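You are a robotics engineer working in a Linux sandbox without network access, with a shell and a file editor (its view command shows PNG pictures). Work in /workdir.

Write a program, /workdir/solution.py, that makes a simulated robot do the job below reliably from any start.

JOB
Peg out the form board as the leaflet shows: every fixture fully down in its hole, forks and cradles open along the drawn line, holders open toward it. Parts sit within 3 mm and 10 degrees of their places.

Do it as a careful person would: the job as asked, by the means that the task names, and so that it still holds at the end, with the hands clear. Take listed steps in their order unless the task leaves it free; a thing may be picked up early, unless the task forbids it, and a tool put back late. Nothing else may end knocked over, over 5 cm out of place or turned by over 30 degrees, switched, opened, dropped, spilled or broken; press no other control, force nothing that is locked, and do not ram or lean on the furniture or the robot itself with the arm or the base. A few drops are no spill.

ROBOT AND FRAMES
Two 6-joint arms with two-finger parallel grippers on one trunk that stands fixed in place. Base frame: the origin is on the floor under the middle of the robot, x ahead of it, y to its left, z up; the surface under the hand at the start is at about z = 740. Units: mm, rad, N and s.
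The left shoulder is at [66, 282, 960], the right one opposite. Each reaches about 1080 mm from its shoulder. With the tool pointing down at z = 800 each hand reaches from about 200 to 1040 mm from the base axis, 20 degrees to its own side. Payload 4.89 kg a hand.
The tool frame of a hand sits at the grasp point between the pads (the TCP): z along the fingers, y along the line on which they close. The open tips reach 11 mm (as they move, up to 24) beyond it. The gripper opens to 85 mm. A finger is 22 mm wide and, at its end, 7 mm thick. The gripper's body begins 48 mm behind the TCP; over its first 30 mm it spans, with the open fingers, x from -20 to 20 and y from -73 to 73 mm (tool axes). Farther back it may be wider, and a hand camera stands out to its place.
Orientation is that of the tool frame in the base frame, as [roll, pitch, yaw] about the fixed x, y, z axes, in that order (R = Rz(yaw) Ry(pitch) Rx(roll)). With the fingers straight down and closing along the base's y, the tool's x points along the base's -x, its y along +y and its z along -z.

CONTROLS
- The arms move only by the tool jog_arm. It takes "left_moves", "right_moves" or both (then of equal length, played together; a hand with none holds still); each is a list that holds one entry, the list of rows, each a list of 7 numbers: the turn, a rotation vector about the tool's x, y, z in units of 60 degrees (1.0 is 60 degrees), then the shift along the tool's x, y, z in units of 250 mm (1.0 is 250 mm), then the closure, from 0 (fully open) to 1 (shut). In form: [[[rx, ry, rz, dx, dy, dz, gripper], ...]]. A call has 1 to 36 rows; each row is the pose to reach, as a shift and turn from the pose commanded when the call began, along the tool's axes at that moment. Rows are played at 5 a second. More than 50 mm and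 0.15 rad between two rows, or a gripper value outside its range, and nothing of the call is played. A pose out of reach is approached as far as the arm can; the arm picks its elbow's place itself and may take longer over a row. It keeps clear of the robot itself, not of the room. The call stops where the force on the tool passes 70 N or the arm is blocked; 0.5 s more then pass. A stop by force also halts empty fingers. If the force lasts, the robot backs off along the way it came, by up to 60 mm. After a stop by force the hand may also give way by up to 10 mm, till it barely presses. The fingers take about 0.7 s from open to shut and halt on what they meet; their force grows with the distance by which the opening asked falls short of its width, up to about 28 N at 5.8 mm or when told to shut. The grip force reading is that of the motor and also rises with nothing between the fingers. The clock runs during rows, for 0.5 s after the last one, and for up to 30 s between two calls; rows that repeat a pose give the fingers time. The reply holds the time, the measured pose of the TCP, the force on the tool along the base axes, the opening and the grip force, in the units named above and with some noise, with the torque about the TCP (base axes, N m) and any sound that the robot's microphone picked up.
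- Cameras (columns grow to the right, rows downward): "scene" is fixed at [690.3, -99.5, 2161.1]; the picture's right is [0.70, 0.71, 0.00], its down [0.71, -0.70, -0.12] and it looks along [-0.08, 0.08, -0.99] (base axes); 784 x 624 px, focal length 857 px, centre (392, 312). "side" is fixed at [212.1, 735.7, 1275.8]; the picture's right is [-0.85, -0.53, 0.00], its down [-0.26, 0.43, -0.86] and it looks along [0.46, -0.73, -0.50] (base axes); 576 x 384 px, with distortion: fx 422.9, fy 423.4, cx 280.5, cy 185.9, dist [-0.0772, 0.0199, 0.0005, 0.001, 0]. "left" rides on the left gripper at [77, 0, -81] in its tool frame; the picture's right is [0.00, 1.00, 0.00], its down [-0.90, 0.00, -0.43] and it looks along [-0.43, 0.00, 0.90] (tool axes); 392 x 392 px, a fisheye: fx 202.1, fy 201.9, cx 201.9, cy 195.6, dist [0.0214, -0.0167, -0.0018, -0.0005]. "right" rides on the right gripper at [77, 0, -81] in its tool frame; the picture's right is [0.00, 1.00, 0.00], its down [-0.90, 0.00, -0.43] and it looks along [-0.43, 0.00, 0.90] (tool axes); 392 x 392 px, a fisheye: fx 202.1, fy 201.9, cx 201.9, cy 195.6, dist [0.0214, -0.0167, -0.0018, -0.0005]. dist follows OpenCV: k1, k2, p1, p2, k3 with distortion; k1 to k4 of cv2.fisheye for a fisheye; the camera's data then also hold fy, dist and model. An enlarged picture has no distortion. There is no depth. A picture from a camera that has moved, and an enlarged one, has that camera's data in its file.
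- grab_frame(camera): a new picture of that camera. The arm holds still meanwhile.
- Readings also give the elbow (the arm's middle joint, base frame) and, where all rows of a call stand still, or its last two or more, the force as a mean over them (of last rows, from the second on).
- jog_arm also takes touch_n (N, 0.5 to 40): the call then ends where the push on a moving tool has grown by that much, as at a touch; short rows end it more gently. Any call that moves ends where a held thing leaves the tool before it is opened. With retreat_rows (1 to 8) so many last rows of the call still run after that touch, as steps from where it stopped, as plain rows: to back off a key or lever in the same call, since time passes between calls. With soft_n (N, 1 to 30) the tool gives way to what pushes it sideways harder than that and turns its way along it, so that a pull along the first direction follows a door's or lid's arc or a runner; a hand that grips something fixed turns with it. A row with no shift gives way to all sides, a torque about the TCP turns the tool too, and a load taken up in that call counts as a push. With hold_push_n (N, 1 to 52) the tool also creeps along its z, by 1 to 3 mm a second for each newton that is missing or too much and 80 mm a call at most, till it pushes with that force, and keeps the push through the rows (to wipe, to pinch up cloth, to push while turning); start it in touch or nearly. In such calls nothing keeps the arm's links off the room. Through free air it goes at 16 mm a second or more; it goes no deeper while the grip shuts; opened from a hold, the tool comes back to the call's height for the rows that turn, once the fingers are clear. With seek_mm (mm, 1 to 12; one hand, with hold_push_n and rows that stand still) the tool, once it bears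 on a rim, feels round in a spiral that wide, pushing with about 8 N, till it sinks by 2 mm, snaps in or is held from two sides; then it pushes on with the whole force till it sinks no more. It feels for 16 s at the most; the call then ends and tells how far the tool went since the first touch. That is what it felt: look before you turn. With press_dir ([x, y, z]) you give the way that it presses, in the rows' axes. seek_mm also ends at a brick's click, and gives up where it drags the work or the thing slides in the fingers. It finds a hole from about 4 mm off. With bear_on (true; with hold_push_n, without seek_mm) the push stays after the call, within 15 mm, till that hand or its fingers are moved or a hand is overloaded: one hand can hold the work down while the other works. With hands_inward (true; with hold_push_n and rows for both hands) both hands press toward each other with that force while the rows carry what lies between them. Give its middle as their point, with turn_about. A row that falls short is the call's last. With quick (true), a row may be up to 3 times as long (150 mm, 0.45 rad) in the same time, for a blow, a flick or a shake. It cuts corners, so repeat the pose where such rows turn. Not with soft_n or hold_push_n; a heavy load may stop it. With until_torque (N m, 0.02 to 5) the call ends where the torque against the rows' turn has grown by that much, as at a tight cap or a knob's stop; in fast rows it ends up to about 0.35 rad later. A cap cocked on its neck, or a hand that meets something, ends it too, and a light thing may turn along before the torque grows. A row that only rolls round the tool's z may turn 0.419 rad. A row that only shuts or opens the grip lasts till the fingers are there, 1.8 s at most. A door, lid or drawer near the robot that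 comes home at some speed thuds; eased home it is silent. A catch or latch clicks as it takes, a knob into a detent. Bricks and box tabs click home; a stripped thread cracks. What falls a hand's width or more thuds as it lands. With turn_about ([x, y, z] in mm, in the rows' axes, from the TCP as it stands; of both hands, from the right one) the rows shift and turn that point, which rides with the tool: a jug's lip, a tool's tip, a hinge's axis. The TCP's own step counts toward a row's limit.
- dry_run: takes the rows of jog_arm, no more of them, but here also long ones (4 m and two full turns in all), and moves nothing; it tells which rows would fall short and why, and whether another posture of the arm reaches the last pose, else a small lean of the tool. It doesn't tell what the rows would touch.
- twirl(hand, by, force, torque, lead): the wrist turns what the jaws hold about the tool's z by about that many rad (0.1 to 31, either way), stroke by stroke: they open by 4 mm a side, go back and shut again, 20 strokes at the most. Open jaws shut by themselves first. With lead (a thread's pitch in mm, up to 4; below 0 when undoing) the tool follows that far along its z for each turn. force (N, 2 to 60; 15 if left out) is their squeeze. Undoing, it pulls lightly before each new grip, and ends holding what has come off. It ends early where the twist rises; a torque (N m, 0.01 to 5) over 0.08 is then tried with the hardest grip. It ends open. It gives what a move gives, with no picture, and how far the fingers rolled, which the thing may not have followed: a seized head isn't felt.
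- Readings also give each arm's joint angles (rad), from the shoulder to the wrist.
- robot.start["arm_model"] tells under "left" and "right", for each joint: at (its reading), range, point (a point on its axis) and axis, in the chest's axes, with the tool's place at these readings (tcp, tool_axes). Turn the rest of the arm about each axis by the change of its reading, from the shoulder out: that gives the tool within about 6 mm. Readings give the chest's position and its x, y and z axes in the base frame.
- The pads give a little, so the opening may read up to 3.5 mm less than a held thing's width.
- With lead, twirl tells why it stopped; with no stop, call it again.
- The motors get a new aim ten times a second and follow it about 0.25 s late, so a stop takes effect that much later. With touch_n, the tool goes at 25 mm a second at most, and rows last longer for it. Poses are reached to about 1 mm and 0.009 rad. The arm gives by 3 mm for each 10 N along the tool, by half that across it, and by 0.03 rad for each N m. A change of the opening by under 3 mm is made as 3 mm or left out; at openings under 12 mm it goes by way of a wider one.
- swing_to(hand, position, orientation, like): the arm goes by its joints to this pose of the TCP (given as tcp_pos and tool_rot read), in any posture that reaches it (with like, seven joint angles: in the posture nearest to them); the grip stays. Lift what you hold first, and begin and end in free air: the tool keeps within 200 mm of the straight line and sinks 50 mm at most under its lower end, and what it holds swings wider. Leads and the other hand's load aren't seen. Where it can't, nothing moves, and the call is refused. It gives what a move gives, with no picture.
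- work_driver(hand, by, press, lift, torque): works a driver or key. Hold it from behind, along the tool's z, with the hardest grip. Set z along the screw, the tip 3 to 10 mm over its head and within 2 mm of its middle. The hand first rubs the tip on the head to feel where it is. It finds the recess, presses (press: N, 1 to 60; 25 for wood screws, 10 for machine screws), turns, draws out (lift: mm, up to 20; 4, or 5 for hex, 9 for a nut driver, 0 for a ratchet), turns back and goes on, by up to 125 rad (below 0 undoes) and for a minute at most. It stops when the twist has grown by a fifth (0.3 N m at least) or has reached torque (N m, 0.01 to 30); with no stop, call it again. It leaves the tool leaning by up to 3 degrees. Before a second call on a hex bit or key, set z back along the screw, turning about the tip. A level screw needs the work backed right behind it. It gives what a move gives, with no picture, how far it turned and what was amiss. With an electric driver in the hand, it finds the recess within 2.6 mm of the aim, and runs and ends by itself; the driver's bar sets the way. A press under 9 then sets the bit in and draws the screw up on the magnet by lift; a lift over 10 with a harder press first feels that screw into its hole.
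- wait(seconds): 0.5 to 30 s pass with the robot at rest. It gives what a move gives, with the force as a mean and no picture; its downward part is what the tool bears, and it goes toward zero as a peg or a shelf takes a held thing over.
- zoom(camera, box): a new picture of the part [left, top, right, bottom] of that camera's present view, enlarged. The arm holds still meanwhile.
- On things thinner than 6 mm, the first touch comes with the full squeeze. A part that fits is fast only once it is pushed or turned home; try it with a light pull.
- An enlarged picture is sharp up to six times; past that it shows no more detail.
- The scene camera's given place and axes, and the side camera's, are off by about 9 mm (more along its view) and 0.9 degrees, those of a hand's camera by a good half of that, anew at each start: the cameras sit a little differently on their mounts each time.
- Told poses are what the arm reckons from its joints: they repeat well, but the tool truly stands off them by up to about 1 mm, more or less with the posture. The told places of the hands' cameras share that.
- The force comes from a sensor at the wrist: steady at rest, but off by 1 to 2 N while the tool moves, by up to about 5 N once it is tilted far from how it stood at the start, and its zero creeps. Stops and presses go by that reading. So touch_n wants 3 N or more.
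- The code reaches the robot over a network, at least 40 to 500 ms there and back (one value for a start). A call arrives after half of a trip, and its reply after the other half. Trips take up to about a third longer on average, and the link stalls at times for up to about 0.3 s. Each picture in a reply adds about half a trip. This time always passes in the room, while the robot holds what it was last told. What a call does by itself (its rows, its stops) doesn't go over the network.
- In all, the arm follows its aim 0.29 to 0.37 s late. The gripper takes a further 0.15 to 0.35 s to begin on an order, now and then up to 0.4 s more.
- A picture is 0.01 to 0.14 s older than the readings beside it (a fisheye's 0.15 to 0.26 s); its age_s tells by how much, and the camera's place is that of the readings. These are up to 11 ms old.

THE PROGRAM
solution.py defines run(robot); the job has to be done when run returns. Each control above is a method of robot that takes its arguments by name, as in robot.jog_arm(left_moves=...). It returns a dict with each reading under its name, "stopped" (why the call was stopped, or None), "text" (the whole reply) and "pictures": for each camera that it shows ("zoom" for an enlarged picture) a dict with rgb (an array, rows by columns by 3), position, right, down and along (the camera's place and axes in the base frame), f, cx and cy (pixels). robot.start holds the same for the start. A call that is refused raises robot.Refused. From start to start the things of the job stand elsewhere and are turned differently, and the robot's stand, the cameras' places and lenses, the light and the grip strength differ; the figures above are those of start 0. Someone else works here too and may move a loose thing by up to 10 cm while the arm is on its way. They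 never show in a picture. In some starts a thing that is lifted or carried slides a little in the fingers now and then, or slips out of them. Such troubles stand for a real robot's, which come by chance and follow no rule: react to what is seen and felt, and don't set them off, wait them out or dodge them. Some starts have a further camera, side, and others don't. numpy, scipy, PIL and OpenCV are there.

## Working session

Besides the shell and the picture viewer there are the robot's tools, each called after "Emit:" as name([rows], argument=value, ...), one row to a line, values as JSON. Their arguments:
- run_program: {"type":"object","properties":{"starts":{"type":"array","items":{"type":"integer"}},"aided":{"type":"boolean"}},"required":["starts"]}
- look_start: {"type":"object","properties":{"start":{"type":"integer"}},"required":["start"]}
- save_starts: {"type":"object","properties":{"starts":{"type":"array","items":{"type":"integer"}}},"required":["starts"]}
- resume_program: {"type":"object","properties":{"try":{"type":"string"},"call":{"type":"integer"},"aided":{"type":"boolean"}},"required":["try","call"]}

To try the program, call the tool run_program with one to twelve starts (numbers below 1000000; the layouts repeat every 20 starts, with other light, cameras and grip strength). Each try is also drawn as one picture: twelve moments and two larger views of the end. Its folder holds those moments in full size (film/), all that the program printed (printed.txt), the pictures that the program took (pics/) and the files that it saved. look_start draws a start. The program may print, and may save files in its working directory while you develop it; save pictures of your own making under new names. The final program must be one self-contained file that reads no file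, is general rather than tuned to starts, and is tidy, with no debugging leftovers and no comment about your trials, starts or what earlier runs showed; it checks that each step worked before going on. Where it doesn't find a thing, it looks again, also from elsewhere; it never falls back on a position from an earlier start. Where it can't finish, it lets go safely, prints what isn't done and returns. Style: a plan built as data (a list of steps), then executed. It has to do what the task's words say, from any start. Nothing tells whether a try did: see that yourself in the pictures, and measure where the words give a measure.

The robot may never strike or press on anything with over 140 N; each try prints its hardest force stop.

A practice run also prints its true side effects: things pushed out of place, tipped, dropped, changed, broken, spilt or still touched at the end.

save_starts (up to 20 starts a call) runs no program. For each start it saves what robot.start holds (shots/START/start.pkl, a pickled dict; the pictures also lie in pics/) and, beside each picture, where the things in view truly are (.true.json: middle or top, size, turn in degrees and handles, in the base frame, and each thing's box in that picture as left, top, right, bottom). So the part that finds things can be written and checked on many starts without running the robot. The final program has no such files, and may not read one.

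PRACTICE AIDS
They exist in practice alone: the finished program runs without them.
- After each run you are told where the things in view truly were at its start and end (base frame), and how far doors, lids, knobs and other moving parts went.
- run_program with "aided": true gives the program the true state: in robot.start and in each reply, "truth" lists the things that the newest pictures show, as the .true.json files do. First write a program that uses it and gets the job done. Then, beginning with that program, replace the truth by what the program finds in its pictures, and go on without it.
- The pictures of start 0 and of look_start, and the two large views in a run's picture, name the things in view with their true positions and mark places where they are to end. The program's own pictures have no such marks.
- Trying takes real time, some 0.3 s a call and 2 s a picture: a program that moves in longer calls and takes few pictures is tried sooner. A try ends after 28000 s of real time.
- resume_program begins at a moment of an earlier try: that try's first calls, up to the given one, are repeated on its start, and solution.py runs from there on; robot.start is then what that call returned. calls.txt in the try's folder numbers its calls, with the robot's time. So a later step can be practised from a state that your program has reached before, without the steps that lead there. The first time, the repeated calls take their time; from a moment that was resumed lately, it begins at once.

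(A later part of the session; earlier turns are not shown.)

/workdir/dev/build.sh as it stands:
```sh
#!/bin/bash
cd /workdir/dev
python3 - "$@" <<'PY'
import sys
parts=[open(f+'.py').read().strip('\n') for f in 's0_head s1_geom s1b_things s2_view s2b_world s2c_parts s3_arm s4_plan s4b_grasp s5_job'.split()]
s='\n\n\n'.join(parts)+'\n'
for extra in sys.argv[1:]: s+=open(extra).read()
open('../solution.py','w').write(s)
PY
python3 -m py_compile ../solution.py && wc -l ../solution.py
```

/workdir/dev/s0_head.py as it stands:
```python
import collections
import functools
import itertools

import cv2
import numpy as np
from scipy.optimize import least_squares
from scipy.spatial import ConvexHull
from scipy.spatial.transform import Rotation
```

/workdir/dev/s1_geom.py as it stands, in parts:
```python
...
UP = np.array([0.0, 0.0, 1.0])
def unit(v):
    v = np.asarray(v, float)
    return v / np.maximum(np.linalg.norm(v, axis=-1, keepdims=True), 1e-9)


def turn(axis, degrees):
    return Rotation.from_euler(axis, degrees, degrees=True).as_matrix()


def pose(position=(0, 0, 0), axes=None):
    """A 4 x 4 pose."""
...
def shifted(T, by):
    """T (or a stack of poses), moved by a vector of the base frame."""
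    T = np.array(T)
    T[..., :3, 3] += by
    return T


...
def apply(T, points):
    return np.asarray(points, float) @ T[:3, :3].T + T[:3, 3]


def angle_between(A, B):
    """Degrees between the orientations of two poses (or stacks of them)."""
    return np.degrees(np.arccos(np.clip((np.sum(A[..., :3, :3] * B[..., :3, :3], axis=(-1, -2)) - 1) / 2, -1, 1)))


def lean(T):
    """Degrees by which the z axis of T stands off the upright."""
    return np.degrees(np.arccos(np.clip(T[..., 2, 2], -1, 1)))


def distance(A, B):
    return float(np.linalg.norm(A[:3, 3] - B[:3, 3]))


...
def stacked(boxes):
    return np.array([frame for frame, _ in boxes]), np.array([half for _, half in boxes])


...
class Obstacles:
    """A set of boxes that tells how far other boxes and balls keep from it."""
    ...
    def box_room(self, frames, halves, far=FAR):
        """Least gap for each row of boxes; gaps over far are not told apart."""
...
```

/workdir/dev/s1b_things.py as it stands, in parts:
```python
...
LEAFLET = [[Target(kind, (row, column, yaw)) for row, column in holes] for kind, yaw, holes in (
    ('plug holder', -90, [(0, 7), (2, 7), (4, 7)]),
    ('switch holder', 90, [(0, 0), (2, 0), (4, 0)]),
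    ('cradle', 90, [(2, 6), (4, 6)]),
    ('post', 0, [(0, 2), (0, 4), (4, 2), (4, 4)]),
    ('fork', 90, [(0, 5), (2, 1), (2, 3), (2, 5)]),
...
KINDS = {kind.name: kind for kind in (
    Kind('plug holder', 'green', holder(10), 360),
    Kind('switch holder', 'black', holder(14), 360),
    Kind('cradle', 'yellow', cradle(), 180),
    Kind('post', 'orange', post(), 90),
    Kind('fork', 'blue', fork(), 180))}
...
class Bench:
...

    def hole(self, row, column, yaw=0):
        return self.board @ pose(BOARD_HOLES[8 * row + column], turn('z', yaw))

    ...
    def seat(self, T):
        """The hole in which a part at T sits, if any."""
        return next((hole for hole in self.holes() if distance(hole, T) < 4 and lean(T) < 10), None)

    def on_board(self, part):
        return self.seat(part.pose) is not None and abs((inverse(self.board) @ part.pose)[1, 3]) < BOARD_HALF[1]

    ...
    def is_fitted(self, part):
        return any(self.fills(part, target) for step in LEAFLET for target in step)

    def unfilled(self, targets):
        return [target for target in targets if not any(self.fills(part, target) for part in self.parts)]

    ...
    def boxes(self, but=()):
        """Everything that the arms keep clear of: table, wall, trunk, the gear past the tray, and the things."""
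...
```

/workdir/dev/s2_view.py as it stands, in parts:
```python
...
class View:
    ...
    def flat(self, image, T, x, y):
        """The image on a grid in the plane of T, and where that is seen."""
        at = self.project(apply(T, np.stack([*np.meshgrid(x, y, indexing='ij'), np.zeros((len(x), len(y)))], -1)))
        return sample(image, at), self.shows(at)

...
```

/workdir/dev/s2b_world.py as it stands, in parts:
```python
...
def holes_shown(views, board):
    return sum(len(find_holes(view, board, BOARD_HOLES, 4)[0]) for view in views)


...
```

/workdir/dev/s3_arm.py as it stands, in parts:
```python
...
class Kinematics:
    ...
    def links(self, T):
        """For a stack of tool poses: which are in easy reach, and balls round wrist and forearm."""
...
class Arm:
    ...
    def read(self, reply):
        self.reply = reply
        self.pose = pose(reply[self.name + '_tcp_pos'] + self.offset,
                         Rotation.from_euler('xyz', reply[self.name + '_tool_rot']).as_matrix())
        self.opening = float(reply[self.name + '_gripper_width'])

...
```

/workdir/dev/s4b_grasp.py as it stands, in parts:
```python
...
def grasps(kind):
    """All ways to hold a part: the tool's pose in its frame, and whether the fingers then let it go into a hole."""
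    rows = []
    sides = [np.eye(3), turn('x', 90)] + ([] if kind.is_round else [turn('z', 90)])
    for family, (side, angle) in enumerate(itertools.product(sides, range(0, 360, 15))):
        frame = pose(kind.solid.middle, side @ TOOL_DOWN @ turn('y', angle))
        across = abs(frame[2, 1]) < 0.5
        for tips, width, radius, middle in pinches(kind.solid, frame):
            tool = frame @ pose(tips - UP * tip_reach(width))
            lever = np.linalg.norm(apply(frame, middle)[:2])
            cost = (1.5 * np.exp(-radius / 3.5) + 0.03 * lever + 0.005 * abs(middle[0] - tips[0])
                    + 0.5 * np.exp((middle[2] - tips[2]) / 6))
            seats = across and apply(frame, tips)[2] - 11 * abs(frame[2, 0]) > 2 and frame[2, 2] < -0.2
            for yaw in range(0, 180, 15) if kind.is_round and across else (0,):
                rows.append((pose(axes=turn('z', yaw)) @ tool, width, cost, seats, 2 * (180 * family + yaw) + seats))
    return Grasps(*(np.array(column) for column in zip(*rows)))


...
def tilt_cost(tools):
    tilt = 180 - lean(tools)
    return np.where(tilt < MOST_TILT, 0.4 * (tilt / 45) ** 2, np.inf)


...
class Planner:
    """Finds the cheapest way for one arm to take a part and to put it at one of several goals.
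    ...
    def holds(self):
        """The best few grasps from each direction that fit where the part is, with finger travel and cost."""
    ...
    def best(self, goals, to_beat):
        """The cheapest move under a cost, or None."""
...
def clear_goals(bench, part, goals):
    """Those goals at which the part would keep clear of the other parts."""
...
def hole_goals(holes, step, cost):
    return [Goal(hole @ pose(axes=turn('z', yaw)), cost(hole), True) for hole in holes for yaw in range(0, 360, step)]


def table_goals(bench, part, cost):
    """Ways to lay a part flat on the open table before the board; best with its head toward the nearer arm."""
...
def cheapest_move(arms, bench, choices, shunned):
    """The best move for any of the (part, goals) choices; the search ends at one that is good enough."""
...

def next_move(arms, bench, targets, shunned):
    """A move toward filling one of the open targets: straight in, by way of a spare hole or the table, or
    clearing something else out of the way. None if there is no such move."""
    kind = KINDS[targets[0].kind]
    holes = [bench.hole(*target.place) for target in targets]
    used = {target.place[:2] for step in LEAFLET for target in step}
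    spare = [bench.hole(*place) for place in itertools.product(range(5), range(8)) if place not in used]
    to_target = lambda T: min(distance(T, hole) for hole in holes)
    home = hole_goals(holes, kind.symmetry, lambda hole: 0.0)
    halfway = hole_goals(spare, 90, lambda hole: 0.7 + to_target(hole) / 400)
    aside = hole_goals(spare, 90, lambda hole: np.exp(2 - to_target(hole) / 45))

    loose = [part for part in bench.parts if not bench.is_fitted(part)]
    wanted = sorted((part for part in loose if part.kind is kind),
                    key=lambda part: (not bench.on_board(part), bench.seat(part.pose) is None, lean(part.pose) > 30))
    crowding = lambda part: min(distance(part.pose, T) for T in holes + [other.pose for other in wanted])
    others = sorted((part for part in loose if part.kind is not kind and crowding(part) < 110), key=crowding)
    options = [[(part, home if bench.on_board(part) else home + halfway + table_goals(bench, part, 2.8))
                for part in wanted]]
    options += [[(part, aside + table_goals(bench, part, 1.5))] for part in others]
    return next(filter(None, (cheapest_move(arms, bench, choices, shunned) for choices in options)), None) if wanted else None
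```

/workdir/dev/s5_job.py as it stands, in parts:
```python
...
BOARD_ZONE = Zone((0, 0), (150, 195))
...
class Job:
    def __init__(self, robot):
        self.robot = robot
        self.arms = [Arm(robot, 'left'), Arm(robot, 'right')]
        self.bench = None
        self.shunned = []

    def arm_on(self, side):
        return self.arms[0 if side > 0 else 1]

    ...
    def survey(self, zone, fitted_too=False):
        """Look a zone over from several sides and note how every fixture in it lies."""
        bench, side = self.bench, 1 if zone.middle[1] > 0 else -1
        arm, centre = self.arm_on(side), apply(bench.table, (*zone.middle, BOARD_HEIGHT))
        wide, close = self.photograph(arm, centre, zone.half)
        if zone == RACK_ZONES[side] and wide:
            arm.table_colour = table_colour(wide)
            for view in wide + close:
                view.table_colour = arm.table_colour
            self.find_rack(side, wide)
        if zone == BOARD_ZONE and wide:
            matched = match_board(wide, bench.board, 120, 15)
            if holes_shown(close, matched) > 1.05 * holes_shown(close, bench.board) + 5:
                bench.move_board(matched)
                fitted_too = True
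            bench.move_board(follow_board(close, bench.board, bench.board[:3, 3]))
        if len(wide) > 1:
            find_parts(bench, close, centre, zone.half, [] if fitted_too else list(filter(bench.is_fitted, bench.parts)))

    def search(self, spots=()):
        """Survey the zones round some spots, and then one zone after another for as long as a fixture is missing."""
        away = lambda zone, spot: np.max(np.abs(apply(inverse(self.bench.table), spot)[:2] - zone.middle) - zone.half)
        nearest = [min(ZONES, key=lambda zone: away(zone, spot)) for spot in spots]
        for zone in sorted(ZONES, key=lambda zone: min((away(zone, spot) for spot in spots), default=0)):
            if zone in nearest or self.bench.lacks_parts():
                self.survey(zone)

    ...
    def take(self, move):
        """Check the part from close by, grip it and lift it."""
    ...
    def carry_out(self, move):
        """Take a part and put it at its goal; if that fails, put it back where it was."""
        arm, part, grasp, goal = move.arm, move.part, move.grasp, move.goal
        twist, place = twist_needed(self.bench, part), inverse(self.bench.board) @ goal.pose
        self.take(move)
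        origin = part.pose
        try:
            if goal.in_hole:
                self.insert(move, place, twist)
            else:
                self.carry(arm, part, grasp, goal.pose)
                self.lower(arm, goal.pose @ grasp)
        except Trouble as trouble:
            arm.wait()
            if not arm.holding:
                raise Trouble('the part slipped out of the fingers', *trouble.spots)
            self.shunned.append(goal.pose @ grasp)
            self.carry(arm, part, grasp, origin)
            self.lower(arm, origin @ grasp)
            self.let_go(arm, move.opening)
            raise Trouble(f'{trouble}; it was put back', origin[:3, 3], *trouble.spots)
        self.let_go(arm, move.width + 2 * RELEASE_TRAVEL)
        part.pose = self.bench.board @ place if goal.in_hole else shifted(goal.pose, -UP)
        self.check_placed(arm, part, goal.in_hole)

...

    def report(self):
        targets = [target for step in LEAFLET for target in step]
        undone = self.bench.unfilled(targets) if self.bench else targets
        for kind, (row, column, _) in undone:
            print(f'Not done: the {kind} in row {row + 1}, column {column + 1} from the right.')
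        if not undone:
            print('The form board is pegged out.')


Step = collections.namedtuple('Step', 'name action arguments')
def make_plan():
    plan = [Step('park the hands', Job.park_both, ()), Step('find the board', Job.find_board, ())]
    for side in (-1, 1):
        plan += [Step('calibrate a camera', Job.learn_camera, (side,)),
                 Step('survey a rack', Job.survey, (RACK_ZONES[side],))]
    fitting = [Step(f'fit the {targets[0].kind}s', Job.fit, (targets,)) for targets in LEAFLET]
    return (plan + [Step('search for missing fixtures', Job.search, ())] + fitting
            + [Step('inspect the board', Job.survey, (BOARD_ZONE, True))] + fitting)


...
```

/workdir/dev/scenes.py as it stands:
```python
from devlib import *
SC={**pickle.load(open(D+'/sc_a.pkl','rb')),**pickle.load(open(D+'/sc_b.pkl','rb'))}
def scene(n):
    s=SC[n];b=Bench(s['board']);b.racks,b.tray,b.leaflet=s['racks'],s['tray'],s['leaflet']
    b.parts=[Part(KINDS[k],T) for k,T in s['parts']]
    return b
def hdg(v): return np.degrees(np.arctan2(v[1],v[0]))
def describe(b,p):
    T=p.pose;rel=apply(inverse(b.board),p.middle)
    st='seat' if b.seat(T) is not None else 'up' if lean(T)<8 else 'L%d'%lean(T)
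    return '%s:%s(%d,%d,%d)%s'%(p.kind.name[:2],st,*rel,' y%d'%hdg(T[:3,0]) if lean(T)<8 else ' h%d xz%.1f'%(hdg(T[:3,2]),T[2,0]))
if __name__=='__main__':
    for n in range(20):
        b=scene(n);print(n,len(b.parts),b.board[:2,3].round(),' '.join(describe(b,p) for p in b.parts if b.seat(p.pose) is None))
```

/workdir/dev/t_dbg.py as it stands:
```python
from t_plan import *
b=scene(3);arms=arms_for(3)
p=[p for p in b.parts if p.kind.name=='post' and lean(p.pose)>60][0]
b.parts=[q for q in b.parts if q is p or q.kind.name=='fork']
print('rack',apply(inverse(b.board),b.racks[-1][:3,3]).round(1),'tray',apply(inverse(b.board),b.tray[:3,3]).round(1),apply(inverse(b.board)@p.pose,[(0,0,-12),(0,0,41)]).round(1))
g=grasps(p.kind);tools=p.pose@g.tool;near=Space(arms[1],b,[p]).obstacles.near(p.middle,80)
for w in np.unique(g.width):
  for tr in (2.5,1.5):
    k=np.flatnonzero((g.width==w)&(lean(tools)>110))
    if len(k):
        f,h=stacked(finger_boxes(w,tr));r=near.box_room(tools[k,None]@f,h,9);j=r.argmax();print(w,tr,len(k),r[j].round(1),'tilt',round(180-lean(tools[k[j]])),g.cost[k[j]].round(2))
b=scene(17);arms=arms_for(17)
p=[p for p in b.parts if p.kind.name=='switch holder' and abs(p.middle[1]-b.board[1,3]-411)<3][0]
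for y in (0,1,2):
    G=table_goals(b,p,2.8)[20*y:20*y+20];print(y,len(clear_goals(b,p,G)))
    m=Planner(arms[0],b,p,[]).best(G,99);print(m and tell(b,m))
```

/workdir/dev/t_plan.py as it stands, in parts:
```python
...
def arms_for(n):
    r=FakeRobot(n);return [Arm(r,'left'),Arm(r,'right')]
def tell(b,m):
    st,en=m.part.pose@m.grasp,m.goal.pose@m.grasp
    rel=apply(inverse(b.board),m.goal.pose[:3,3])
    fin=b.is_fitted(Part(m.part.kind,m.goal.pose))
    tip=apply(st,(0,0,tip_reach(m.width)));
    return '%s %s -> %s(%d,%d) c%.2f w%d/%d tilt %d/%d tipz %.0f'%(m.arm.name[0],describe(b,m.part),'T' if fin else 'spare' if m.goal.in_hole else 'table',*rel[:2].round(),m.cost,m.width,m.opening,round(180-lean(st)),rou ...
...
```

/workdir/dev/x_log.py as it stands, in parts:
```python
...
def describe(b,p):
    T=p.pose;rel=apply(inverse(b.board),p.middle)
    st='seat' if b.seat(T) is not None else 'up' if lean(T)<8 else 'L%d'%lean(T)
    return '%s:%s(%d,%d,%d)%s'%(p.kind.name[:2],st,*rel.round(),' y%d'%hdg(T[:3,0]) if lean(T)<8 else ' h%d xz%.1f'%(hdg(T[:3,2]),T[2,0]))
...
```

```bash
cd /workdir/dev; python3 - <<'PY'
s=open('s5_job.py').read()
s=s.replace('''            if holes_shown(close, matched) > 1.05 * holes_shown(close, bench.board) + 5:
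''','''            apart = distance(matched, bench.board) + 3 * angle_between(matched, bench.board)
            if apart > 4 and holes_shown(close, matched) > holes_shown(close, bench.board):
''')
open('s5_job.py','w').write(s)
PY
cat > t_drop.py <<'E'
from t_plan import *
def drop_scene(seed,where):
    rng=np.random.default_rng(seed);n=seed%20;b=scene(n)
    order=[t for step in LEAFLET for t in rng.permutation(len(step)).tolist() and [step[i] for i in rng.permutation(len(step))]]
    k=int(rng.integers(0,19));pool=list(b.parts)
    for t in order[:k+1]:
        p=min((p for p in pool if p.kind.name==t.kind),key=lambda p:rng.random());pool.remove(p);p.pose=b.hole(*t.place)
    step=next(s for s in LEAFLET if order[k] in s);S=p.kind.solid
    others=Obstacles(b.boxes(but=[p])[5:])
    for _ in range(5000):
        R=turn('z',rng.uniform(0,360))@(turn('y',90)@turn('z',rng.uniform(0,90) if p.kind.is_round else 90*rng.integers(4)) if rng.random()<.9 or p.kind.name=='fork' else turn('y',180))
        xy=dict(board=(rng.uniform(-108,108),rng.uniform(-175,175)),far=(rng.uniform(115,190),rng.uniform(-200,200)),gap=(rng.uniform(-110,110),rng.choice([-1,1])*rng.uniform(182,225)),near=(rng.uniform(-160,-115),rng.uniform(-200,200)))[where]
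        T=b.board@pose((*xy,0),R)@pose(-S.middle);T[2,3]+=(b.board[2,3] if where=='board' else b.table[2,3])+.05-apply(T,S.corners)[:,2].min()
        fr,h=stacked(p.kind.boxes)
        if others.box_room((T@fr)[None],h)[0]>-.3: break
    else: return None
    p.pose=T;return n,b,p,step
if __name__=='__main__':
    where=sys.argv[1];res=collections.Counter();t0=time.time()
    for seed in range(int(sys.argv[2]),int(sys.argv[3])):
        sc=drop_scene(seed,where)
        if not sc: res['none']+=1;continue
        n,b,p,step=sc;arms=arms_for(n);d=describe(b,p);start=p.pose;out=[];ok=False
        for _ in range(14):
            m=next_move(arms,b,b.unfilled(step),[])
            if m is None: break
            if m.part is p or b.is_fitted(m.part): out.append(('P' if m.part is p else 'F')+'%.1f'%m.cost)
            m.part.pose=m.goal.pose if m.goal.in_hole else shifted(m.goal.pose,-UP)
            if m.part is p: ok=True;break
        res['stuck' if not ok else 'direct' if len(out)==1 else 'cleared']+=1
        if not ok or len(out)>1 or '-v' in sys.argv: print(seed,d,'OK' if ok else 'STUCK',' '.join(out),flush=True)
    print(where,dict(res),'%.0fs'%(time.time()-t0))
E
export OMP_NUM_THREADS=1; (timeout 550 python3 t_drop.py board 0 100 > /tmp/d1.txt &) ; for w in far gap near; do timeout 180 python3 t_drop.py $w 0 30; done; sleep 5; cat /tmp/d1.txt
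```

```text
0 pl:L179(129,10,3) h142 xz-0.0 STUCK 
0 pl:L180(6,-199,3) h-136 xz-0.0 STUCK Traceback (most recent call last):
  File "/workdir/dev/t_drop.py", line 25, in <module>
    m=next_move(arms,b,b.unfilled(step),[])
  File "s4b_grasp", line 206, in next_move
IndexError: list index out of range
Traceback (most recent call last):
  File "/workdir/dev/t_drop.py", line 25, in <module>
    m=next_move(arms,b,b.unfilled(step),[])
  File "s4b_grasp", line 206, in next_move
IndexError: list index out of range
Traceback (most recent call last):
  File "/workdir/dev/t_drop.py", line 25, in <module>
    m=next_move(arms,b,b.unfilled(step),[])
  File "s4b_grasp", line 206, in next_move
IndexError: list index out of range
Traceback (most recent call last):
  File "/workdir/dev/t_drop.py", line 25, in <module>
    m=next_move(arms,b,b.unfilled(step),[])
  File "s4b_grasp", line 206, in next_move
IndexError: list index out of range
```

```bash
cd /workdir/dev; python3 - <<'PY'
s=open('s4b_grasp.py').read()
old=s[s.index("def next_move("):]
new='''def next_move(arms, bench, targets, shunned):
    """A move toward filling one of the open targets: straight in, by way of a spare hole or the table, or
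    clearing something else out of the way. None if there is no such move."""
    kind = KINDS[targets[0].kind]
    holes = [bench.hole(*target.place) for target in targets]
    used = {target.place[:2] for step in LEAFLET for target in step}
    spare = [bench.hole(*place) for place in itertools.product(range(5), range(8)) if place not in used]
    apart = lambda T, spots: min((np.linalg.norm((T[:3, 3] - spot)[:2]) for spot in spots), default=np.inf)
    sites = [hole[:3, 3] for hole in holes]
    home = hole_goals(holes, kind.symmetry, lambda hole: 0.0)
    halfway = hole_goals(spare, 90, lambda hole: 0.7 + apart(hole, sites) / 400)

    def bring(parts, bench=bench):
        choices = [(part, home if bench.on_board(part) else home + halfway + table_goals(bench, part, 2.8))
                   for part in parts]
        return cheapest_move(arms, bench, choices, shunned)

    def clear(parts, spots):
        far_off = [hole for hole in spare if apart(hole, spots) > 80]
        aside = hole_goals(far_off, 90, lambda hole: np.exp(2 - apart(hole, spots + sites) / 45))
        moves = (cheapest_move(arms, bench, [(part, aside + table_goals(bench, part, 1.5))], shunned) for part in parts)
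        return next(filter(None, moves), None)

    def free(stray):
        near = sorted((part for part in bench.parts if part is not stray and apart(part.pose, [stray.middle]) < 75),
                      key=lambda part: apart(part.pose, [stray.middle]))
        moves = {part: bring([stray], bench.without(part)) for part in near}
        return clear(sorted(near, key=lambda part: moves[part].cost if moves[part] else np.inf), [stray.middle])

    fitted = list(filter(bench.is_fitted, bench.parts))
    wanted = sorted((part for part in bench.parts if part.kind is kind and part not in fitted),
                    key=lambda part: (not bench.on_board(part), bench.seat(part.pose) is None, lean(part.pose) > 30))
    if not wanted:
        return None
    # A part that lies among fitted fixtures comes first, even if some of them have to make way for a while.
    for part in wanted:
        if bench.seat(part.pose) is None and any(apart(other.pose, [part.middle]) < 70 for other in fitted):
            move = bring([part]) or free(part)
            if move:
                return move
    spots = sites + [part.middle for part in wanted]
    others = [part for part in bench.parts if part not in fitted + wanted and apart(part.pose, spots) < 110]
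    return bring(wanted) or clear(sorted(others, key=lambda part: apart(part.pose, spots)), spots)
'''
s=s.replace(old,new)
open('s4b_grasp.py','w').write(s)
s=open('s1b_things.py').read()
s=s.replace('''    def hole(self, row''','''    def without(self, part):
        """The bench as it would be with one part gone."""
        other = copy.copy(self)
        other.parts = [p for p in self.parts if p is not part]
        return other

    def hole(self, row''')
open('s1b_things.py','w').write(s)
s=open('s0_head.py').read()
s=s.replace("import collections\n","import collections\nimport copy\n")
open('s0_head.py','w').write(s)
s=open('t_drop.py').read()
s=s.replace("m=next_move(arms,b,b.unfilled(step),[])","m=next_move(arms,b,b.unfilled(step) or b.unfilled(LEAFLET[-1]),[])")
open('t_drop.py','w').write(s)
PY
export OMP_NUM_THREADS=1; (timeout 560 python3 t_drop.py board 0 100 > /tmp/d1.txt &) ; for w in far gap near; do timeout 180 python3 t_drop.py $w 0 30; done; sleep 5; cat /tmp/d1.txt
```

```text
0 pl:L179(129,10,3) h142 xz-0.0 STUCK 
27 sw:L179(141,159,3) h-39 xz-0.0 STUCK F0.4
far {'stuck': 2, 'direct': 27, 'none': 1} 133s
0 pl:L180(6,-199,3) h-136 xz-0.0 STUCK 
22 cr:L180(23,-207,1) h-17 xz-0.0 OK F0.5 P5.1
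gap {'stuck': 1, 'direct': 28, 'cleared': 1} 137s
9 sw:L180(-157,-149,3) h-160 xz-0.0 STUCK 
16 sw:L180(-159,178,3) h-34 xz-0.0 STUCK 
21 sw:L89(-150,-132,-6) h-141 xz-1.0 OK F0.4 P3.4
27 sw:L179(-155,-14,3) h-39 xz-0.0 STUCK 
near {'direct': 26, 'stuck': 3, 'cleared': 1} 146s
7 po:L179(87,24,26) h-55 xz-0.0 STUCK 
9 sw:L180(-88,-45,21) h-160 xz-0.0 STUCK 
15 pl:L180(-36,143,21) h-167 xz-0.0 OK F0.6 P4.9
21 sw:L89(61,-109,11) h-141 xz-1.0 OK F0.4 P2.4
27 sw:L179(-105,-22,21) h-39 xz-0.0 STUCK 
30 po:L179(-70,114,26) h54 xz-0.0 STUCK F0.5
33 pl:L179(-43,151,21) h25 xz-0.0 STUCK F0.3 F0.3 F0.3 F0.3 F0.3 F0.3 F0.3
37 po:L179(-20,20,26) h157 xz-0.0 STUCK F1.2
```

```bash
cd /workdir/dev; cat > /tmp/dbg.py <<'E'
from t_drop import *
n,b,p,step=drop_scene(27,'near');arms=arms_for(n);print(n,describe(b,p),b.board[:3,3])
for arm in arms:
    P=Planner(arm,b,p,[],0);held,w,tr,seats,c=P.holds();tools=p.pose@held
    print(arm.name,len(held),sorted(set(np.round(180-lean(tools)))),np.sort(c)[:3])
    goals=table_goals(b,p,2.8);g2=clear_goals(b,p,goals);print(len(goals),len(g2))
    places=np.array([g.pose for g in goals]);ends=(places[:,None]@held[None]).reshape(-1,4,4)
    ok=np.isfinite(tilt_cost(ends));print(ok.sum(),arm.kinematics.links(ends[ok])[0].sum())
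    room=P.room(ends[ok],np.tile(w,len(goals))[ok],np.full(ok.sum(),3.5));print(np.sort(room)[-5:])
    m=P.best(g2,np.inf);print(m and tell(b,m))
E
OMP_NUM_THREADS=1 PYTHONPATH=. python3 /tmp/dbg.py; cat /tmp/d1.txt | tail -n +9
```

```text
Traceback (most recent call last):
  File "/tmp/dbg.py", line 1, in <module>
    from t_drop import *
  File "/workdir/dev/t_drop.py", line 1, in <module>
    from t_plan import *
  File "/workdir/dev/t_plan.py", line 1, in <module>
    from scenes import *
  File "/workdir/dev/scenes.py", line 1, in <module>
    from devlib import *
  File "/workdir/dev/devlib.py", line 4, in <module>
    if os.path.exists(f'{D}/{f}.py'): exec(compile(open(f'{D}/{f}.py').read(),f,'exec'))
                                      ~~~~^^^^^^^^^^^^^^^^^^^^^^^^^^^^^^^^^^^^^^^^^^^^^^
  File "s0_head", line 6, in <module>
    def overlay(view,solid,T,img=None,up=2,col=(255,0,255),fit=None):
    ^^^^^^^^^^
ModuleNotFoundError: No module named 'cv2'
```

```bash
cd /workdir/dev; cp /tmp/dbg.py t_dbg.py; OMP_NUM_THREADS=1 python3 t_dbg.py; cat /tmp/d1.txt | tail -n +9
```

```text
7 sw:L179(-155,-14,3) h-39 xz-0.0 [705.45248274  29.54936159 757.33426985]
left 78 [np.float64(0.0), np.float64(15.0), np.float64(30.0), np.float64(45.0), np.float64(60.0)] [0.25647485 0.25647485 0.27705168]
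60 60
675 606
[0.1507576 0.1507576 0.1507576 0.1507576 0.1507576]
None
right 87 [np.float64(0.0), np.float64(15.0), np.float64(30.0), np.float64(45.0), np.float64(60.0)] [0.25647485 0.25647485 0.27705168]
60 60
765 666
[0.1507576 0.1507576 0.1507576 0.1507576 0.1507576]
None
```

```bash
cd /workdir/dev; python3 - <<'PY'
s=open('s4b_grasp.py').read()
s=s.replace('''        across = abs(frame[2, 1]) < 0.5
''','''        across, onward = abs(frame[2, 1]) < 0.5, unit(frame[:3, 2] * (1, 1, 0))
''')
s=s.replace('''            for yaw in range(0, 180, 15) if kind.is_round and across else (0,):
                rows.append((pose(axes=turn('z', yaw)) @ tool, width, cost, seats, 2 * (180 * family + yaw) + seats))
''','''            lays = across and (kind.solid.corners - apply(frame, tips)).dot(onward).max() > 11 * abs(frame[:3, 0] @ onward) + 2
            for yaw in range(0, 180, 15) if kind.is_round and across else (0,):
                rows.append((pose(axes=turn('z', yaw)) @ tool, width, cost, seats, 4 * (180 * family + yaw) + 2 * seats + lays))
''')
s=s.replace('''"""All ways to hold a part: the tool's pose in its frame, and whether the fingers then let it go into a hole."""''','''"""All ways to hold a part, as poses of the tool in its frame. Those of a family come from one direction, and
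    agree in whether the fingers let the part be seated in a hole and be laid flat."""''')
open('s4b_grasp.py','w').write(s)
s=open('t_drop.py').read()
s=s.replace("for seed in range(int(sys.argv[2]),int(sys.argv[3])):","for seed in (range(int(sys.argv[2]),int(sys.argv[3])) if ',' not in sys.argv[2] else map(int,sys.argv[2].strip(',').split(','))):")
open('t_drop.py','w').write(s)
PY
export OMP_NUM_THREADS=1; cat /tmp/d1.txt | tail -n +9; (timeout 560 python3 t_drop.py board 7,9,15,27,30,33,37 -v > /tmp/d1.txt &) ; python3 t_drop.py far 0,27 -v;python3 t_drop.py gap 0,22 -v;python3 t_drop.py near 9,16,21,27 -v; sleep 45; cat /tmp/d1.txt
```

```text
0 pl:L179(129,10,3) h142 xz-0.0 OK P5.3
27 sw:L179(141,159,3) h-39 xz-0.0 OK P4.8
far {'direct': 2} 35s
0 pl:L180(6,-199,3) h-136 xz-0.0 OK P5.3
22 cr:L180(23,-207,1) h-17 xz-0.0 OK F0.5 P4.9
gap {'direct': 1, 'cleared': 1} 37s
9 sw:L180(-157,-149,3) h-160 xz-0.0 OK P4.3
16 sw:L180(-159,178,3) h-34 xz-0.0 OK P4.3
21 sw:L89(-150,-132,-6) h-141 xz-1.0 OK F0.4 P3.4
27 sw:L179(-155,-14,3) h-39 xz-0.0 OK P4.2
near {'direct': 3, 'cleared': 1} 29s
7 po:L179(87,24,26) h-55 xz-0.0 OK P5.6
9 sw:L180(-88,-45,21) h-160 xz-0.0 OK P4.3
15 pl:L180(-36,143,21) h-167 xz-0.0 OK P4.4
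27 sw:L179(-105,-22,21) h-39 xz-0.0 OK P4.2
30 po:L179(-70,114,26) h54 xz-0.0 OK P5.6
33 pl:L179(-43,151,21) h25 xz-0.0 OK P4.4
37 po:L179(-20,20,26) h157 xz-0.0 OK P5.6
board {'direct': 7} 80s
```

```bash
cd /workdir/dev; python3 - <<'PY'
s=open('s5_job.py').read()
s=s.replace('''        self.shunned = []

''','''        self.shunned = []
        self.inspected = False

''',1)
s=s.replace('''        self.take(move)
        origin''','''        self.inspected = False
        self.take(move)
        origin''')
s=s.replace('''    def report(self):''','''    def inspect(self):
        """Look at every fixture on the board anew, unless nothing was touched since the last time."""
        if not self.inspected:
            self.survey(BOARD_ZONE, fitted_too=True)
            self.search()
            self.inspected = True

    def report(self):''')
s=s.replace('''    return (plan + [Step('search for missing fixtures', Job.search, ())] + fitting
            + [Step('inspect the board', Job.survey, (BOARD_ZONE, True))] + fitting)
''','''    inspection = [Step('inspect the board', Job.inspect, ())]
    # A step whose targets are filled does nothing, so the later rounds only mend what is amiss.
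    return plan + [Step('search for missing fixtures', Job.search, ())] + fitting + 3 * (fitting + inspection)
''')
open('s5_job.py','w').write(s)
PY
./build.sh x_log.py; (OMP_NUM_THREADS=1 nice python3 t_drop.py board 38 200 > /tmp/d1.txt 2>&1 &)
```

```text
1897 ../solution.py
```

Emit:
run_program(starts=[33,34,35,36,37,38,39,47], aided=true)

```text
start 33: the program ran to its end; ended at 130 s after 62 calls; force stops 0; side effects: none; picture: runs/015_start33/film.png
truly, at the start (base frame, mm): form board middle [605.0, -20.0, 749.0], turned -90.0 degrees; plug holder middle [521.0, 325.0, 770.0], turned -90.0 degrees; plug holder middle [577.0, 275.0, 770.0], turned 0.0 degrees; plug holder middle [622.0, 182.0, 755.0], turned 1.0 degrees; switch holder middle [466.0, 184.0, 751.0], turned -144.0 degrees; switch holder middle [633.0, 325.0, 770.0], turned -90.0 degrees; switch holder middle [708.0, 182.0, 756.0], turned 90.0 degrees; ferrite cradle middle [577.0, 391.0, 753.0], turned -66.0 degrees; ferrite cradle middle [577.0, 225.0, 768.0], turned 0.0 degrees; corner post middle [521.0, -265.0, 775.0], turned -90.0 degrees; corner post middle [521.0, -365.0, 775.0], turned 0.0 degrees; corner post middle [485.0, -300.0, 766.0], turned 31.0 degrees; corner post middle [633.0, -265.0, 775.0], turned 0.0 degrees; routing fork middle [633.0, -365.0, 777.0], turned -90.0 degrees; routing fork middle [689.0, -315.0, 777.0], turned 0.0 degrees; routing fork middle [521.0, -315.0, 777.0], turned -90.0 degrees
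truly, at the end (base frame, mm): form board middle [605.0, -20.0, 749.0], turned -90.0 degrees; plug holder middle [521.0, 325.0, 770.0], turned -90.0 degrees; plug holder middle [577.0, 275.0, 770.0], turned 0.0 degrees; plug holder middle [622.0, 182.0, 755.0], turned 1.0 degrees; switch holder middle [466.0, 184.0, 751.0], turned -144.0 degrees; switch holder middle [633.0, 325.0, 770.0], turned -90.0 degrees; switch holder middle [708.0, 182.0, 756.0], turned 90.0 degrees; ferrite cradle middle [577.0, 391.0, 753.0], turned -66.0 degrees; ferrite cradle middle [577.0, 225.0, 768.0], turned 0.0 degrees; corner post middle [521.0, -265.0, 775.0], turned -90.0 degrees; corner post middle [521.0, -365.0, 775.0], turned 0.0 degrees; corner post middle [485.0, -300.0, 766.0], turned 31.0 degrees; corner post middle [633.0, -265.0, 775.0], turned 0.0 degrees; routing fork middle [633.0, -365.0, 777.0], turned -90.0 degrees; routing fork middle [689.0, -315.0, 777.0], turned 0.0 degrees; routing fork middle [521.0, -315.0, 777.0], turned -90.0 degrees
Trying to calibrate a camera: the holes of the form board were not made out
Trying to calibrate a camera: the holes of the form board were not made out
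Trying to calibrate a camera: the holes of the form board were not made out
Not done: the plug holder in row 1, column 8 from the right.
Not done: the plug holder in row 3, column 8 from the right.
Not done: the plug holder in row 5, column 8 from the right.
Not done: the switch holder in row 1, column 1 from the right.
Not done: the switch holder in row 3, column 1 from the right.
Not done: the switch holder in row 5, column 1 from the right.
Not done: the cradle in row 3, column 7 from the right.
Not done: the cradle in row 5, column 7 from the right.
Not done: the post in row 1, column 3 from the right.
Not done: the post in row 1, column 5 from the right.
Not done: the post in row 5, column 3 from the right.
Not done: the post in row 5, column 5 from the right.
Not done: the fork in row 1, column 6 from the right.
Not done: the fork in row 3, column 2 from the right.
Not done: the fork in row 3, column 4 from the right.
Not done: the fork in row 3, column 6 from the right.
Not done: the fork in row 2, column 5 from the right.
Not done: the fork in row 4, column 3 from the right.
Not done: the fork in row 4, column 5 from the right.

start 34: the program ran to its end; ended at 1172 s after 600 calls; force stops 1, the hardest at 70 N; side effects: none; picture: runs/015_start34/film.png
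truly, at the start (base frame, mm): form board middle [605.0, -70.0, 749.0], turned -90.0 degrees; plug holder middle [438.0, 266.0, 751.0], turned 6.0 degrees; plug holder middle [577.0, 225.0, 770.0], turned 0.0 degrees; plug holder middle [451.0, 192.0, 751.0], turned -7.0 degrees; switch holder middle [703.0, 307.0, 761.0], turned 87.0 degrees; switch holder middle [610.0, 339.0, 754.0], turned 6.0 degrees; switch holder middle [689.0, 225.0, 770.0], turned 180.0 degrees; ferrite cradle middle [578.0, 358.0, 753.0], turned -111.0 degrees; ferrite cradle middle [576.0, 135.0, 750.0], turned 62.0 degrees; corner post middle [758.0, -280.0, 750.0], turned -67.0 degrees; corner post middle [535.0, -449.0, 766.0], turned -132.0 degrees; corner post middle [725.0, -404.0, 766.0], turned 0.0 degrees; corner post middle [518.0, -282.0, 766.0], turned 53.0 degrees; routing fork middle [633.0, -415.0, 777.0], turned -90.0 degrees; routing fork middle [689.0, -365.0, 777.0], turned 0.0 degrees; routing fork middle [521.0, -365.0, 777.0], turned -90.0 degrees
truly, at the end (base frame, mm): form board middle [605.0, -70.0, 749.0], turned -90.0 degrees; plug holder middle [605.0, 87.0, 767.0], turned -90.0 degrees; plug holder middle [515.0, 88.0, 767.0], turned -90.0 degrees; plug holder middle [695.0, 87.0, 767.0], turned -90.0 degrees; switch holder middle [605.0, -227.0, 767.0], turned 90.0 degrees; switch holder middle [695.0, -227.0, 767.0], turned 90.0 degrees; switch holder middle [515.0, -228.0, 767.0], turned 90.0 degrees; ferrite cradle middle [695.0, 42.0, 765.0], turned -90.0 degrees; ferrite cradle middle [605.0, 43.0, 765.0], turned -89.0 degrees; corner post middle [515.0, -137.0, 773.0], turned 175.0 degrees; corner post middle [695.0, -47.0, 773.0], turned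 2.0 degrees; corner post middle [515.0, -48.0, 773.0], turned 90.0 degrees; corner post middle [695.0, -138.0, 773.0], turned 93.0 degrees; routing fork middle [605.0, -183.0, 774.0], turned 91.0 degrees; routing fork middle [560.0, -47.0, 774.0], turned 0.0 degrees; routing fork middle [515.0, -2.0, 774.0], turned 90.0 degrees
cradle: the part was not gripped
The form board is pegged out.

start 35: the program ran to its end; ended at 1207 s after 558 calls; force stops 0; side effects: none; picture: runs/015_start35/film.png
truly, at the start (base frame, mm): form board middle [655.0, -70.0, 749.0], turned -90.0 degrees; plug holder middle [718.0, 132.0, 756.0], turned -90.0 degrees; plug holder middle [627.0, 225.0, 770.0], turned 0.0 degrees; plug holder middle [760.0, 132.0, 756.0], turned 90.0 degrees; switch holder middle [584.0, 131.0, 756.0], turned -90.0 degrees; switch holder middle [497.0, 286.0, 754.0], turned 56.0 degrees; switch holder middle [803.0, 280.0, 754.0], turned -95.0 degrees; ferrite cradle middle [571.0, 225.0, 768.0], turned -90.0 degrees; ferrite cradle middle [627.0, 175.0, 768.0], turned 0.0 degrees; corner post middle [538.0, -281.0, 766.0], turned -22.0 degrees; corner post middle [571.0, -415.0, 776.0], turned 0.0 degrees; corner post middle [684.0, -266.0, 757.0], turned 0.0 degrees; corner post middle [719.0, -284.0, 766.0], turned 163.0 degrees; routing fork middle [683.0, -415.0, 777.0], turned -90.0 degrees; routing fork middle [739.0, -365.0, 777.0], turned 0.0 degrees; routing fork middle [571.0, -365.0, 777.0], turned -90.0 degrees
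truly, at the end (base frame, mm): form board middle [655.0, -70.0, 749.0], turned -90.0 degrees; plug holder middle [745.0, 87.0, 767.0], turned -90.0 degrees; plug holder middle [655.0, 87.0, 767.0], turned -90.0 degrees; plug holder middle [565.0, 88.0, 767.0], turned -90.0 degrees; switch holder middle [565.0, -227.0, 767.0], turned 90.0 degrees; switch holder middle [745.0, -227.0, 767.0], turned 90.0 degrees; switch holder middle [655.0, -228.0, 767.0], turned 90.0 degrees; ferrite cradle middle [655.0, 43.0, 765.0], turned -90.0 degrees; ferrite cradle middle [745.0, 43.0, 765.0], turned -90.0 degrees; corner post middle [565.0, -47.0, 773.0], turned 88.0 degrees; corner post middle [745.0, -138.0, 773.0], turned 0.0 degrees; corner post middle [565.0, -137.0, 773.0], turned -85.0 degrees; corner post middle [745.0, -48.0, 773.0], turned 178.0 degrees; routing fork middle [655.0, -93.0, 774.0], turned 90.0 degrees; routing fork middle [700.0, -48.0, 774.0], turned 0.0 degrees; routing fork middle [565.0, -3.0, 774.0], turned 90.0 degrees
The form board is pegged out.

start 36: the program ran to its end; ended at 1219 s after 532 calls; force stops 0; side effects: none; picture: runs/015_start36/film.png
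truly, at the start (base frame, mm): form board middle [705.0, 30.0, 749.0], turned -90.0 degrees; plug holder middle [574.0, 403.0, 750.0], turned -116.0 degrees; plug holder middle [682.0, 339.0, 770.0], turned -7.0 degrees; plug holder middle [732.0, 283.0, 770.0], turned -97.0 degrees; switch holder middle [613.0, 253.0, 761.0], turned 28.0 degrees; switch holder middle [744.0, 382.0, 770.0], turned -97.0 degrees; switch holder middle [835.0, 243.0, 751.0], turned 23.0 degrees; ferrite cradle middle [627.0, 346.0, 768.0], turned -97.0 degrees; ferrite cradle middle [811.0, 444.0, 750.0], turned 6.0 degrees; corner post middle [587.0, -196.0, 766.0], turned -76.0 degrees; corner post middle [546.0, -321.0, 750.0], turned 78.0 degrees; corner post middle [739.0, -350.0, 766.0], turned -74.0 degrees; corner post middle [659.0, -347.0, 766.0], turned 12.0 degrees; routing fork middle [738.0, -305.0, 777.0], turned -91.0 degrees; routing fork middle [794.0, -256.0, 777.0], turned -1.0 degrees; routing fork middle [626.0, -254.0, 777.0], turned -91.0 degrees
truly, at the end (base frame, mm): form board middle [705.0, 30.0, 749.0], turned -90.0 degrees; plug holder middle [615.0, 188.0, 767.0], turned -90.0 degrees; plug holder middle [795.0, 187.0, 767.0], turned -90.0 degrees; plug holder middle [705.0, 188.0, 767.0], turned -89.0 degrees; switch holder middle [705.0, -128.0, 767.0], turned 90.0 degrees; switch holder middle [615.0, -128.0, 767.0], turned 90.0 degrees; switch holder middle [795.0, -127.0, 767.0], turned 90.0 degrees; ferrite cradle middle [705.0, 143.0, 765.0], turned 90.0 degrees; ferrite cradle middle [795.0, 142.0, 765.0], turned -89.0 degrees; corner post middle [795.0, -38.0, 773.0], turned -90.0 degrees; corner post middle [795.0, 53.0, 773.0], turned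 -90.0 degrees; corner post middle [615.0, -38.0, 773.0], turned -4.0 degrees; corner post middle [615.0, 53.0, 773.0], turned 4.0 degrees; routing fork middle [705.0, -82.0, 774.0], turned 90.0 degrees; routing fork middle [660.0, 52.0, 774.0], turned 0.0 degrees; routing fork middle [615.0, 97.0, 774.0], turned -90.0 degrees
The form board is pegged out.

start 37: the program ran to its end; ended at 1246 s after 675 calls; force stops 0; side effects: none; picture: runs/015_start37/film.png
truly, at the start (base frame, mm): form board middle [605.0, -20.0, 749.0], turned -90.0 degrees; plug holder middle [521.0, 325.0, 770.0], turned -90.0 degrees; plug holder middle [577.0, 275.0, 770.0], turned 0.0 degrees; plug holder middle [633.0, 225.0, 770.0], turned -90.0 degrees; switch holder middle [487.0, 198.0, 761.0], turned 137.0 degrees; switch holder middle [644.0, 410.0, 751.0], turned 129.0 degrees; switch holder middle [676.0, 391.0, 751.0], turned -78.0 degrees; ferrite cradle middle [521.0, 275.0, 768.0], turned -90.0 degrees; ferrite cradle middle [610.0, 397.0, 750.0], turned -151.0 degrees; corner post middle [523.0, -260.0, 775.0], turned -92.0 degrees; corner post middle [519.0, -359.0, 775.0], turned -2.0 degrees; corner post middle [577.0, -312.0, 775.0], turned -92.0 degrees; corner post middle [635.0, -264.0, 775.0], turned -2.0 degrees; routing fork middle [631.0, -364.0, 777.0], turned -92.0 degrees; routing fork middle [689.0, -317.0, 777.0], turned -2.0 degrees; routing fork middle [521.0, -309.0, 777.0], turned -92.0 degrees
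truly, at the end (base frame, mm): form board middle [605.0, -20.0, 749.0], turned -90.0 degrees; plug holder middle [695.0, 137.0, 767.0], turned -90.0 degrees; plug holder middle [515.0, 137.0, 767.0], turned -90.0 degrees; plug holder middle [605.0, 137.0, 767.0], turned -90.0 degrees; switch holder middle [515.0, -178.0, 767.0], turned 90.0 degrees; switch holder middle [695.0, -177.0, 767.0], turned 90.0 degrees; switch holder middle [605.0, -177.0, 767.0], turned 90.0 degrees; ferrite cradle middle [605.0, 93.0, 765.0], turned -90.0 degrees; ferrite cradle middle [695.0, 92.0, 765.0], turned 91.0 degrees; corner post middle [695.0, -87.0, 773.0], turned -89.0 degrees; corner post middle [515.0, 3.0, 773.0], turned 0.0 degrees; corner post middle [695.0, 2.0, 773.0], turned -89.0 degrees; corner post middle [515.0, -87.0, 773.0], turned 1.0 degrees; routing fork middle [605.0, -132.0, 774.0], turned 90.0 degrees; routing fork middle [650.0, 2.0, 774.0], turned 0.0 degrees; routing fork middle [515.0, 48.0, 774.0], turned -90.0 degrees
cradle: the part was not where it had been
fork: the peg did not go into its hole; it was put back
The form board is pegged out.

start 38: the program ran to its end; ended at 963 s after 488 calls; force stops 0; side effects: none; picture: runs/015_start38/film.png
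truly, at the start (base frame, mm): form board middle [655.0, -20.0, 749.0], turned -90.0 degrees; plug holder middle [571.0, 325.0, 770.0], turned -90.0 degrees; plug holder middle [536.0, 254.0, 761.0], turned 173.0 degrees; plug holder middle [683.0, 225.0, 770.0], turned -90.0 degrees; switch holder middle [571.0, 225.0, 770.0], turned -180.0 degrees; switch holder middle [825.0, 344.0, 751.0], turned -178.0 degrees; switch holder middle [739.0, 275.0, 770.0], turned -180.0 degrees; ferrite cradle middle [571.0, 275.0, 768.0], turned -90.0 degrees; ferrite cradle middle [772.0, 200.0, 759.0], turned 41.0 degrees; corner post middle [537.0, -237.0, 766.0], turned -136.0 degrees; corner post middle [571.0, -365.0, 776.0], turned 0.0 degrees; corner post middle [627.0, -315.0, 776.0], turned -90.0 degrees; corner post middle [806.0, -274.0, 750.0], turned 88.0 degrees; routing fork middle [683.0, -365.0, 777.0], turned -90.0 degrees; routing fork middle [739.0, -315.0, 777.0], turned 0.0 degrees; routing fork middle [571.0, -315.0, 777.0], turned -90.0 degrees
truly, at the end (base frame, mm): form board middle [655.0, -20.0, 749.0], turned -90.0 degrees; plug holder middle [745.0, 137.0, 767.0], turned -90.0 degrees; plug holder middle [565.0, 138.0, 767.0], turned -90.0 degrees; plug holder middle [655.0, 137.0, 767.0], turned -89.0 degrees; switch holder middle [565.0, -177.0, 767.0], turned 90.0 degrees; switch holder middle [745.0, -177.0, 767.0], turned 90.0 degrees; switch holder middle [655.0, -177.0, 767.0], turned 90.0 degrees; ferrite cradle middle [745.0, 92.0, 765.0], turned -90.0 degrees; ferrite cradle middle [655.0, 93.0, 765.0], turned -90.0 degrees; corner post middle [565.0, 2.0, 773.0], turned -90.0 degrees; corner post middle [565.0, -87.0, 773.0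], turned 0.0 degrees; corner post middle [745.0, -87.0, 773.0], turned -89.0 degrees; corner post middle [745.0, 3.0, 773.0], turned 89.0 degrees; routing fork middle [655.0, -133.0, 774.0], turned 91.0 degrees; routing fork middle [610.0, 3.0, 774.0], turned 0.0 degrees; routing fork middle [565.0, 47.0, 774.0], turned 90.0 degrees
The form board is pegged out.

start 39: the program ran to its end; ended at 1152 s after 568 calls; force stops 0; side effects: none; picture: runs/015_start39/film.png
truly, at the start (base frame, mm): form board middle [605.0, -70.0, 749.0], turned -90.0 degrees; plug holder middle [587.0, 365.0, 751.0], turned -83.0 degrees; plug holder middle [577.0, 225.0, 770.0], turned 0.0 degrees; plug holder middle [633.0, 175.0, 770.0], turned -90.0 degrees; switch holder middle [439.0, 185.0, 754.0], turned 88.0 degrees; switch holder middle [500.0, 348.0, 751.0], turned 98.0 degrees; switch holder middle [754.0, 176.0, 751.0], turned 24.0 degrees; ferrite cradle middle [706.0, 133.0, 754.0], turned 75.0 degrees; ferrite cradle middle [577.0, 175.0, 768.0], turned 0.0 degrees; corner post middle [439.0, -308.0, 750.0], turned 87.0 degrees; corner post middle [486.0, -447.0, 766.0], turned -175.0 degrees; corner post middle [577.0, -365.0, 776.0], turned -90.0 degrees; corner post middle [739.0, -321.0, 756.0], turned -88.0 degrees; routing fork middle [633.0, -415.0, 777.0], turned -90.0 degrees; routing fork middle [689.0, -365.0, 777.0], turned 0.0 degrees; routing fork middle [521.0, -365.0, 777.0], turned -90.0 degrees
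truly, at the end (base frame, mm): form board middle [605.0, -70.0, 749.0], turned -90.0 degrees; plug holder middle [605.0, 87.0, 767.0], turned -89.0 degrees; plug holder middle [515.0, 88.0, 767.0], turned -90.0 degrees; plug holder middle [695.0, 87.0, 767.0], turned -90.0 degrees; switch holder middle [515.0, -228.0, 767.0], turned 90.0 degrees; switch holder middle [605.0, -228.0, 767.0], turned 90.0 degrees; switch holder middle [695.0, -227.0, 767.0], turned 90.0 degrees; ferrite cradle middle [695.0, 42.0, 765.0], turned 90.0 degrees; ferrite cradle middle [605.0, 42.0, 765.0], turned -90.0 degrees; corner post middle [515.0, -48.0, 773.0], turned 90.0 degrees; corner post middle [515.0, -138.0, 773.0], turned -87.0 degrees; corner post middle [695.0, -138.0, 773.0], turned -90.0 degrees; corner post middle [695.0, -48.0, 773.0], turned -89.0 degrees; routing fork middle [605.0, -183.0, 774.0], turned 90.0 degrees; routing fork middle [560.0, -47.0, 774.0], turned 0.0 degrees; routing fork middle [515.0, -2.0, 774.0], turned 90.0 degrees
The form board is pegged out.

start 47: the program ran to its end; ended at 979 s after 472 calls; force stops 0; side effects: none; picture: runs/015_start47/film.png
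truly, at the start (base frame, mm): form board middle [705.0, 30.0, 749.0], turned -90.0 degrees; plug holder middle [638.0, 464.0, 751.0], turned -71.0 degrees; plug holder middle [824.0, 333.0, 761.0], turned 44.0 degrees; plug holder middle [733.0, 275.0, 770.0], turned -90.0 degrees; switch holder middle [621.0, 275.0, 770.0], turned -180.0 degrees; switch holder middle [807.0, 232.0, 756.0], turned 91.0 degrees; switch holder middle [793.0, 462.0, 754.0], turned 171.0 degrees; ferrite cradle middle [621.0, 325.0, 768.0], turned -90.0 degrees; ferrite cradle middle [677.0, 275.0, 768.0], turned 0.0 degrees; corner post middle [644.0, -166.0, 757.0], turned 96.0 degrees; corner post middle [621.0, -315.0, 776.0], turned 0.0 degrees; corner post middle [677.0, -265.0, 776.0], turned -90.0 degrees; corner post middle [769.0, -166.0, 757.0], turned -84.0 degrees; routing fork middle [733.0, -315.0, 777.0], turned -90.0 degrees; routing fork middle [789.0, -265.0, 777.0], turned 0.0 degrees; routing fork middle [621.0, -265.0, 777.0], turned -90.0 degrees
truly, at the end (base frame, mm): form board middle [705.0, 30.0, 749.0], turned -90.0 degrees; plug holder middle [795.0, 188.0, 767.0], turned -90.0 degrees; plug holder middle [615.0, 188.0, 767.0], turned -90.0 degrees; plug holder middle [705.0, 187.0, 767.0], turned -90.0 degrees; switch holder middle [705.0, -128.0, 767.0], turned 90.0 degrees; switch holder middle [615.0, -127.0, 767.0], turned 90.0 degrees; switch holder middle [795.0, -128.0, 767.0], turned 90.0 degrees; ferrite cradle middle [705.0, 143.0, 765.0], turned 90.0 degrees; ferrite cradle middle [795.0, 142.0, 765.0], turned -90.0 degrees; corner post middle [795.0, -37.0, 773.0], turned -4.0 degrees; corner post middle [615.0, -38.0, 773.0], turned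 1.0 degrees; corner post middle [795.0, 52.0, 773.0], turned -90.0 degrees; corner post middle [615.0, 52.0, 773.0], turned -90.0 degrees; routing fork middle [705.0, -82.0, 774.0], turned 90.0 degrees; routing fork middle [660.0, 53.0, 774.0], turned 0.0 degrees; routing fork middle [615.0, 98.0, 774.0], turned -90.0 degrees
The form board is pegged out.
```

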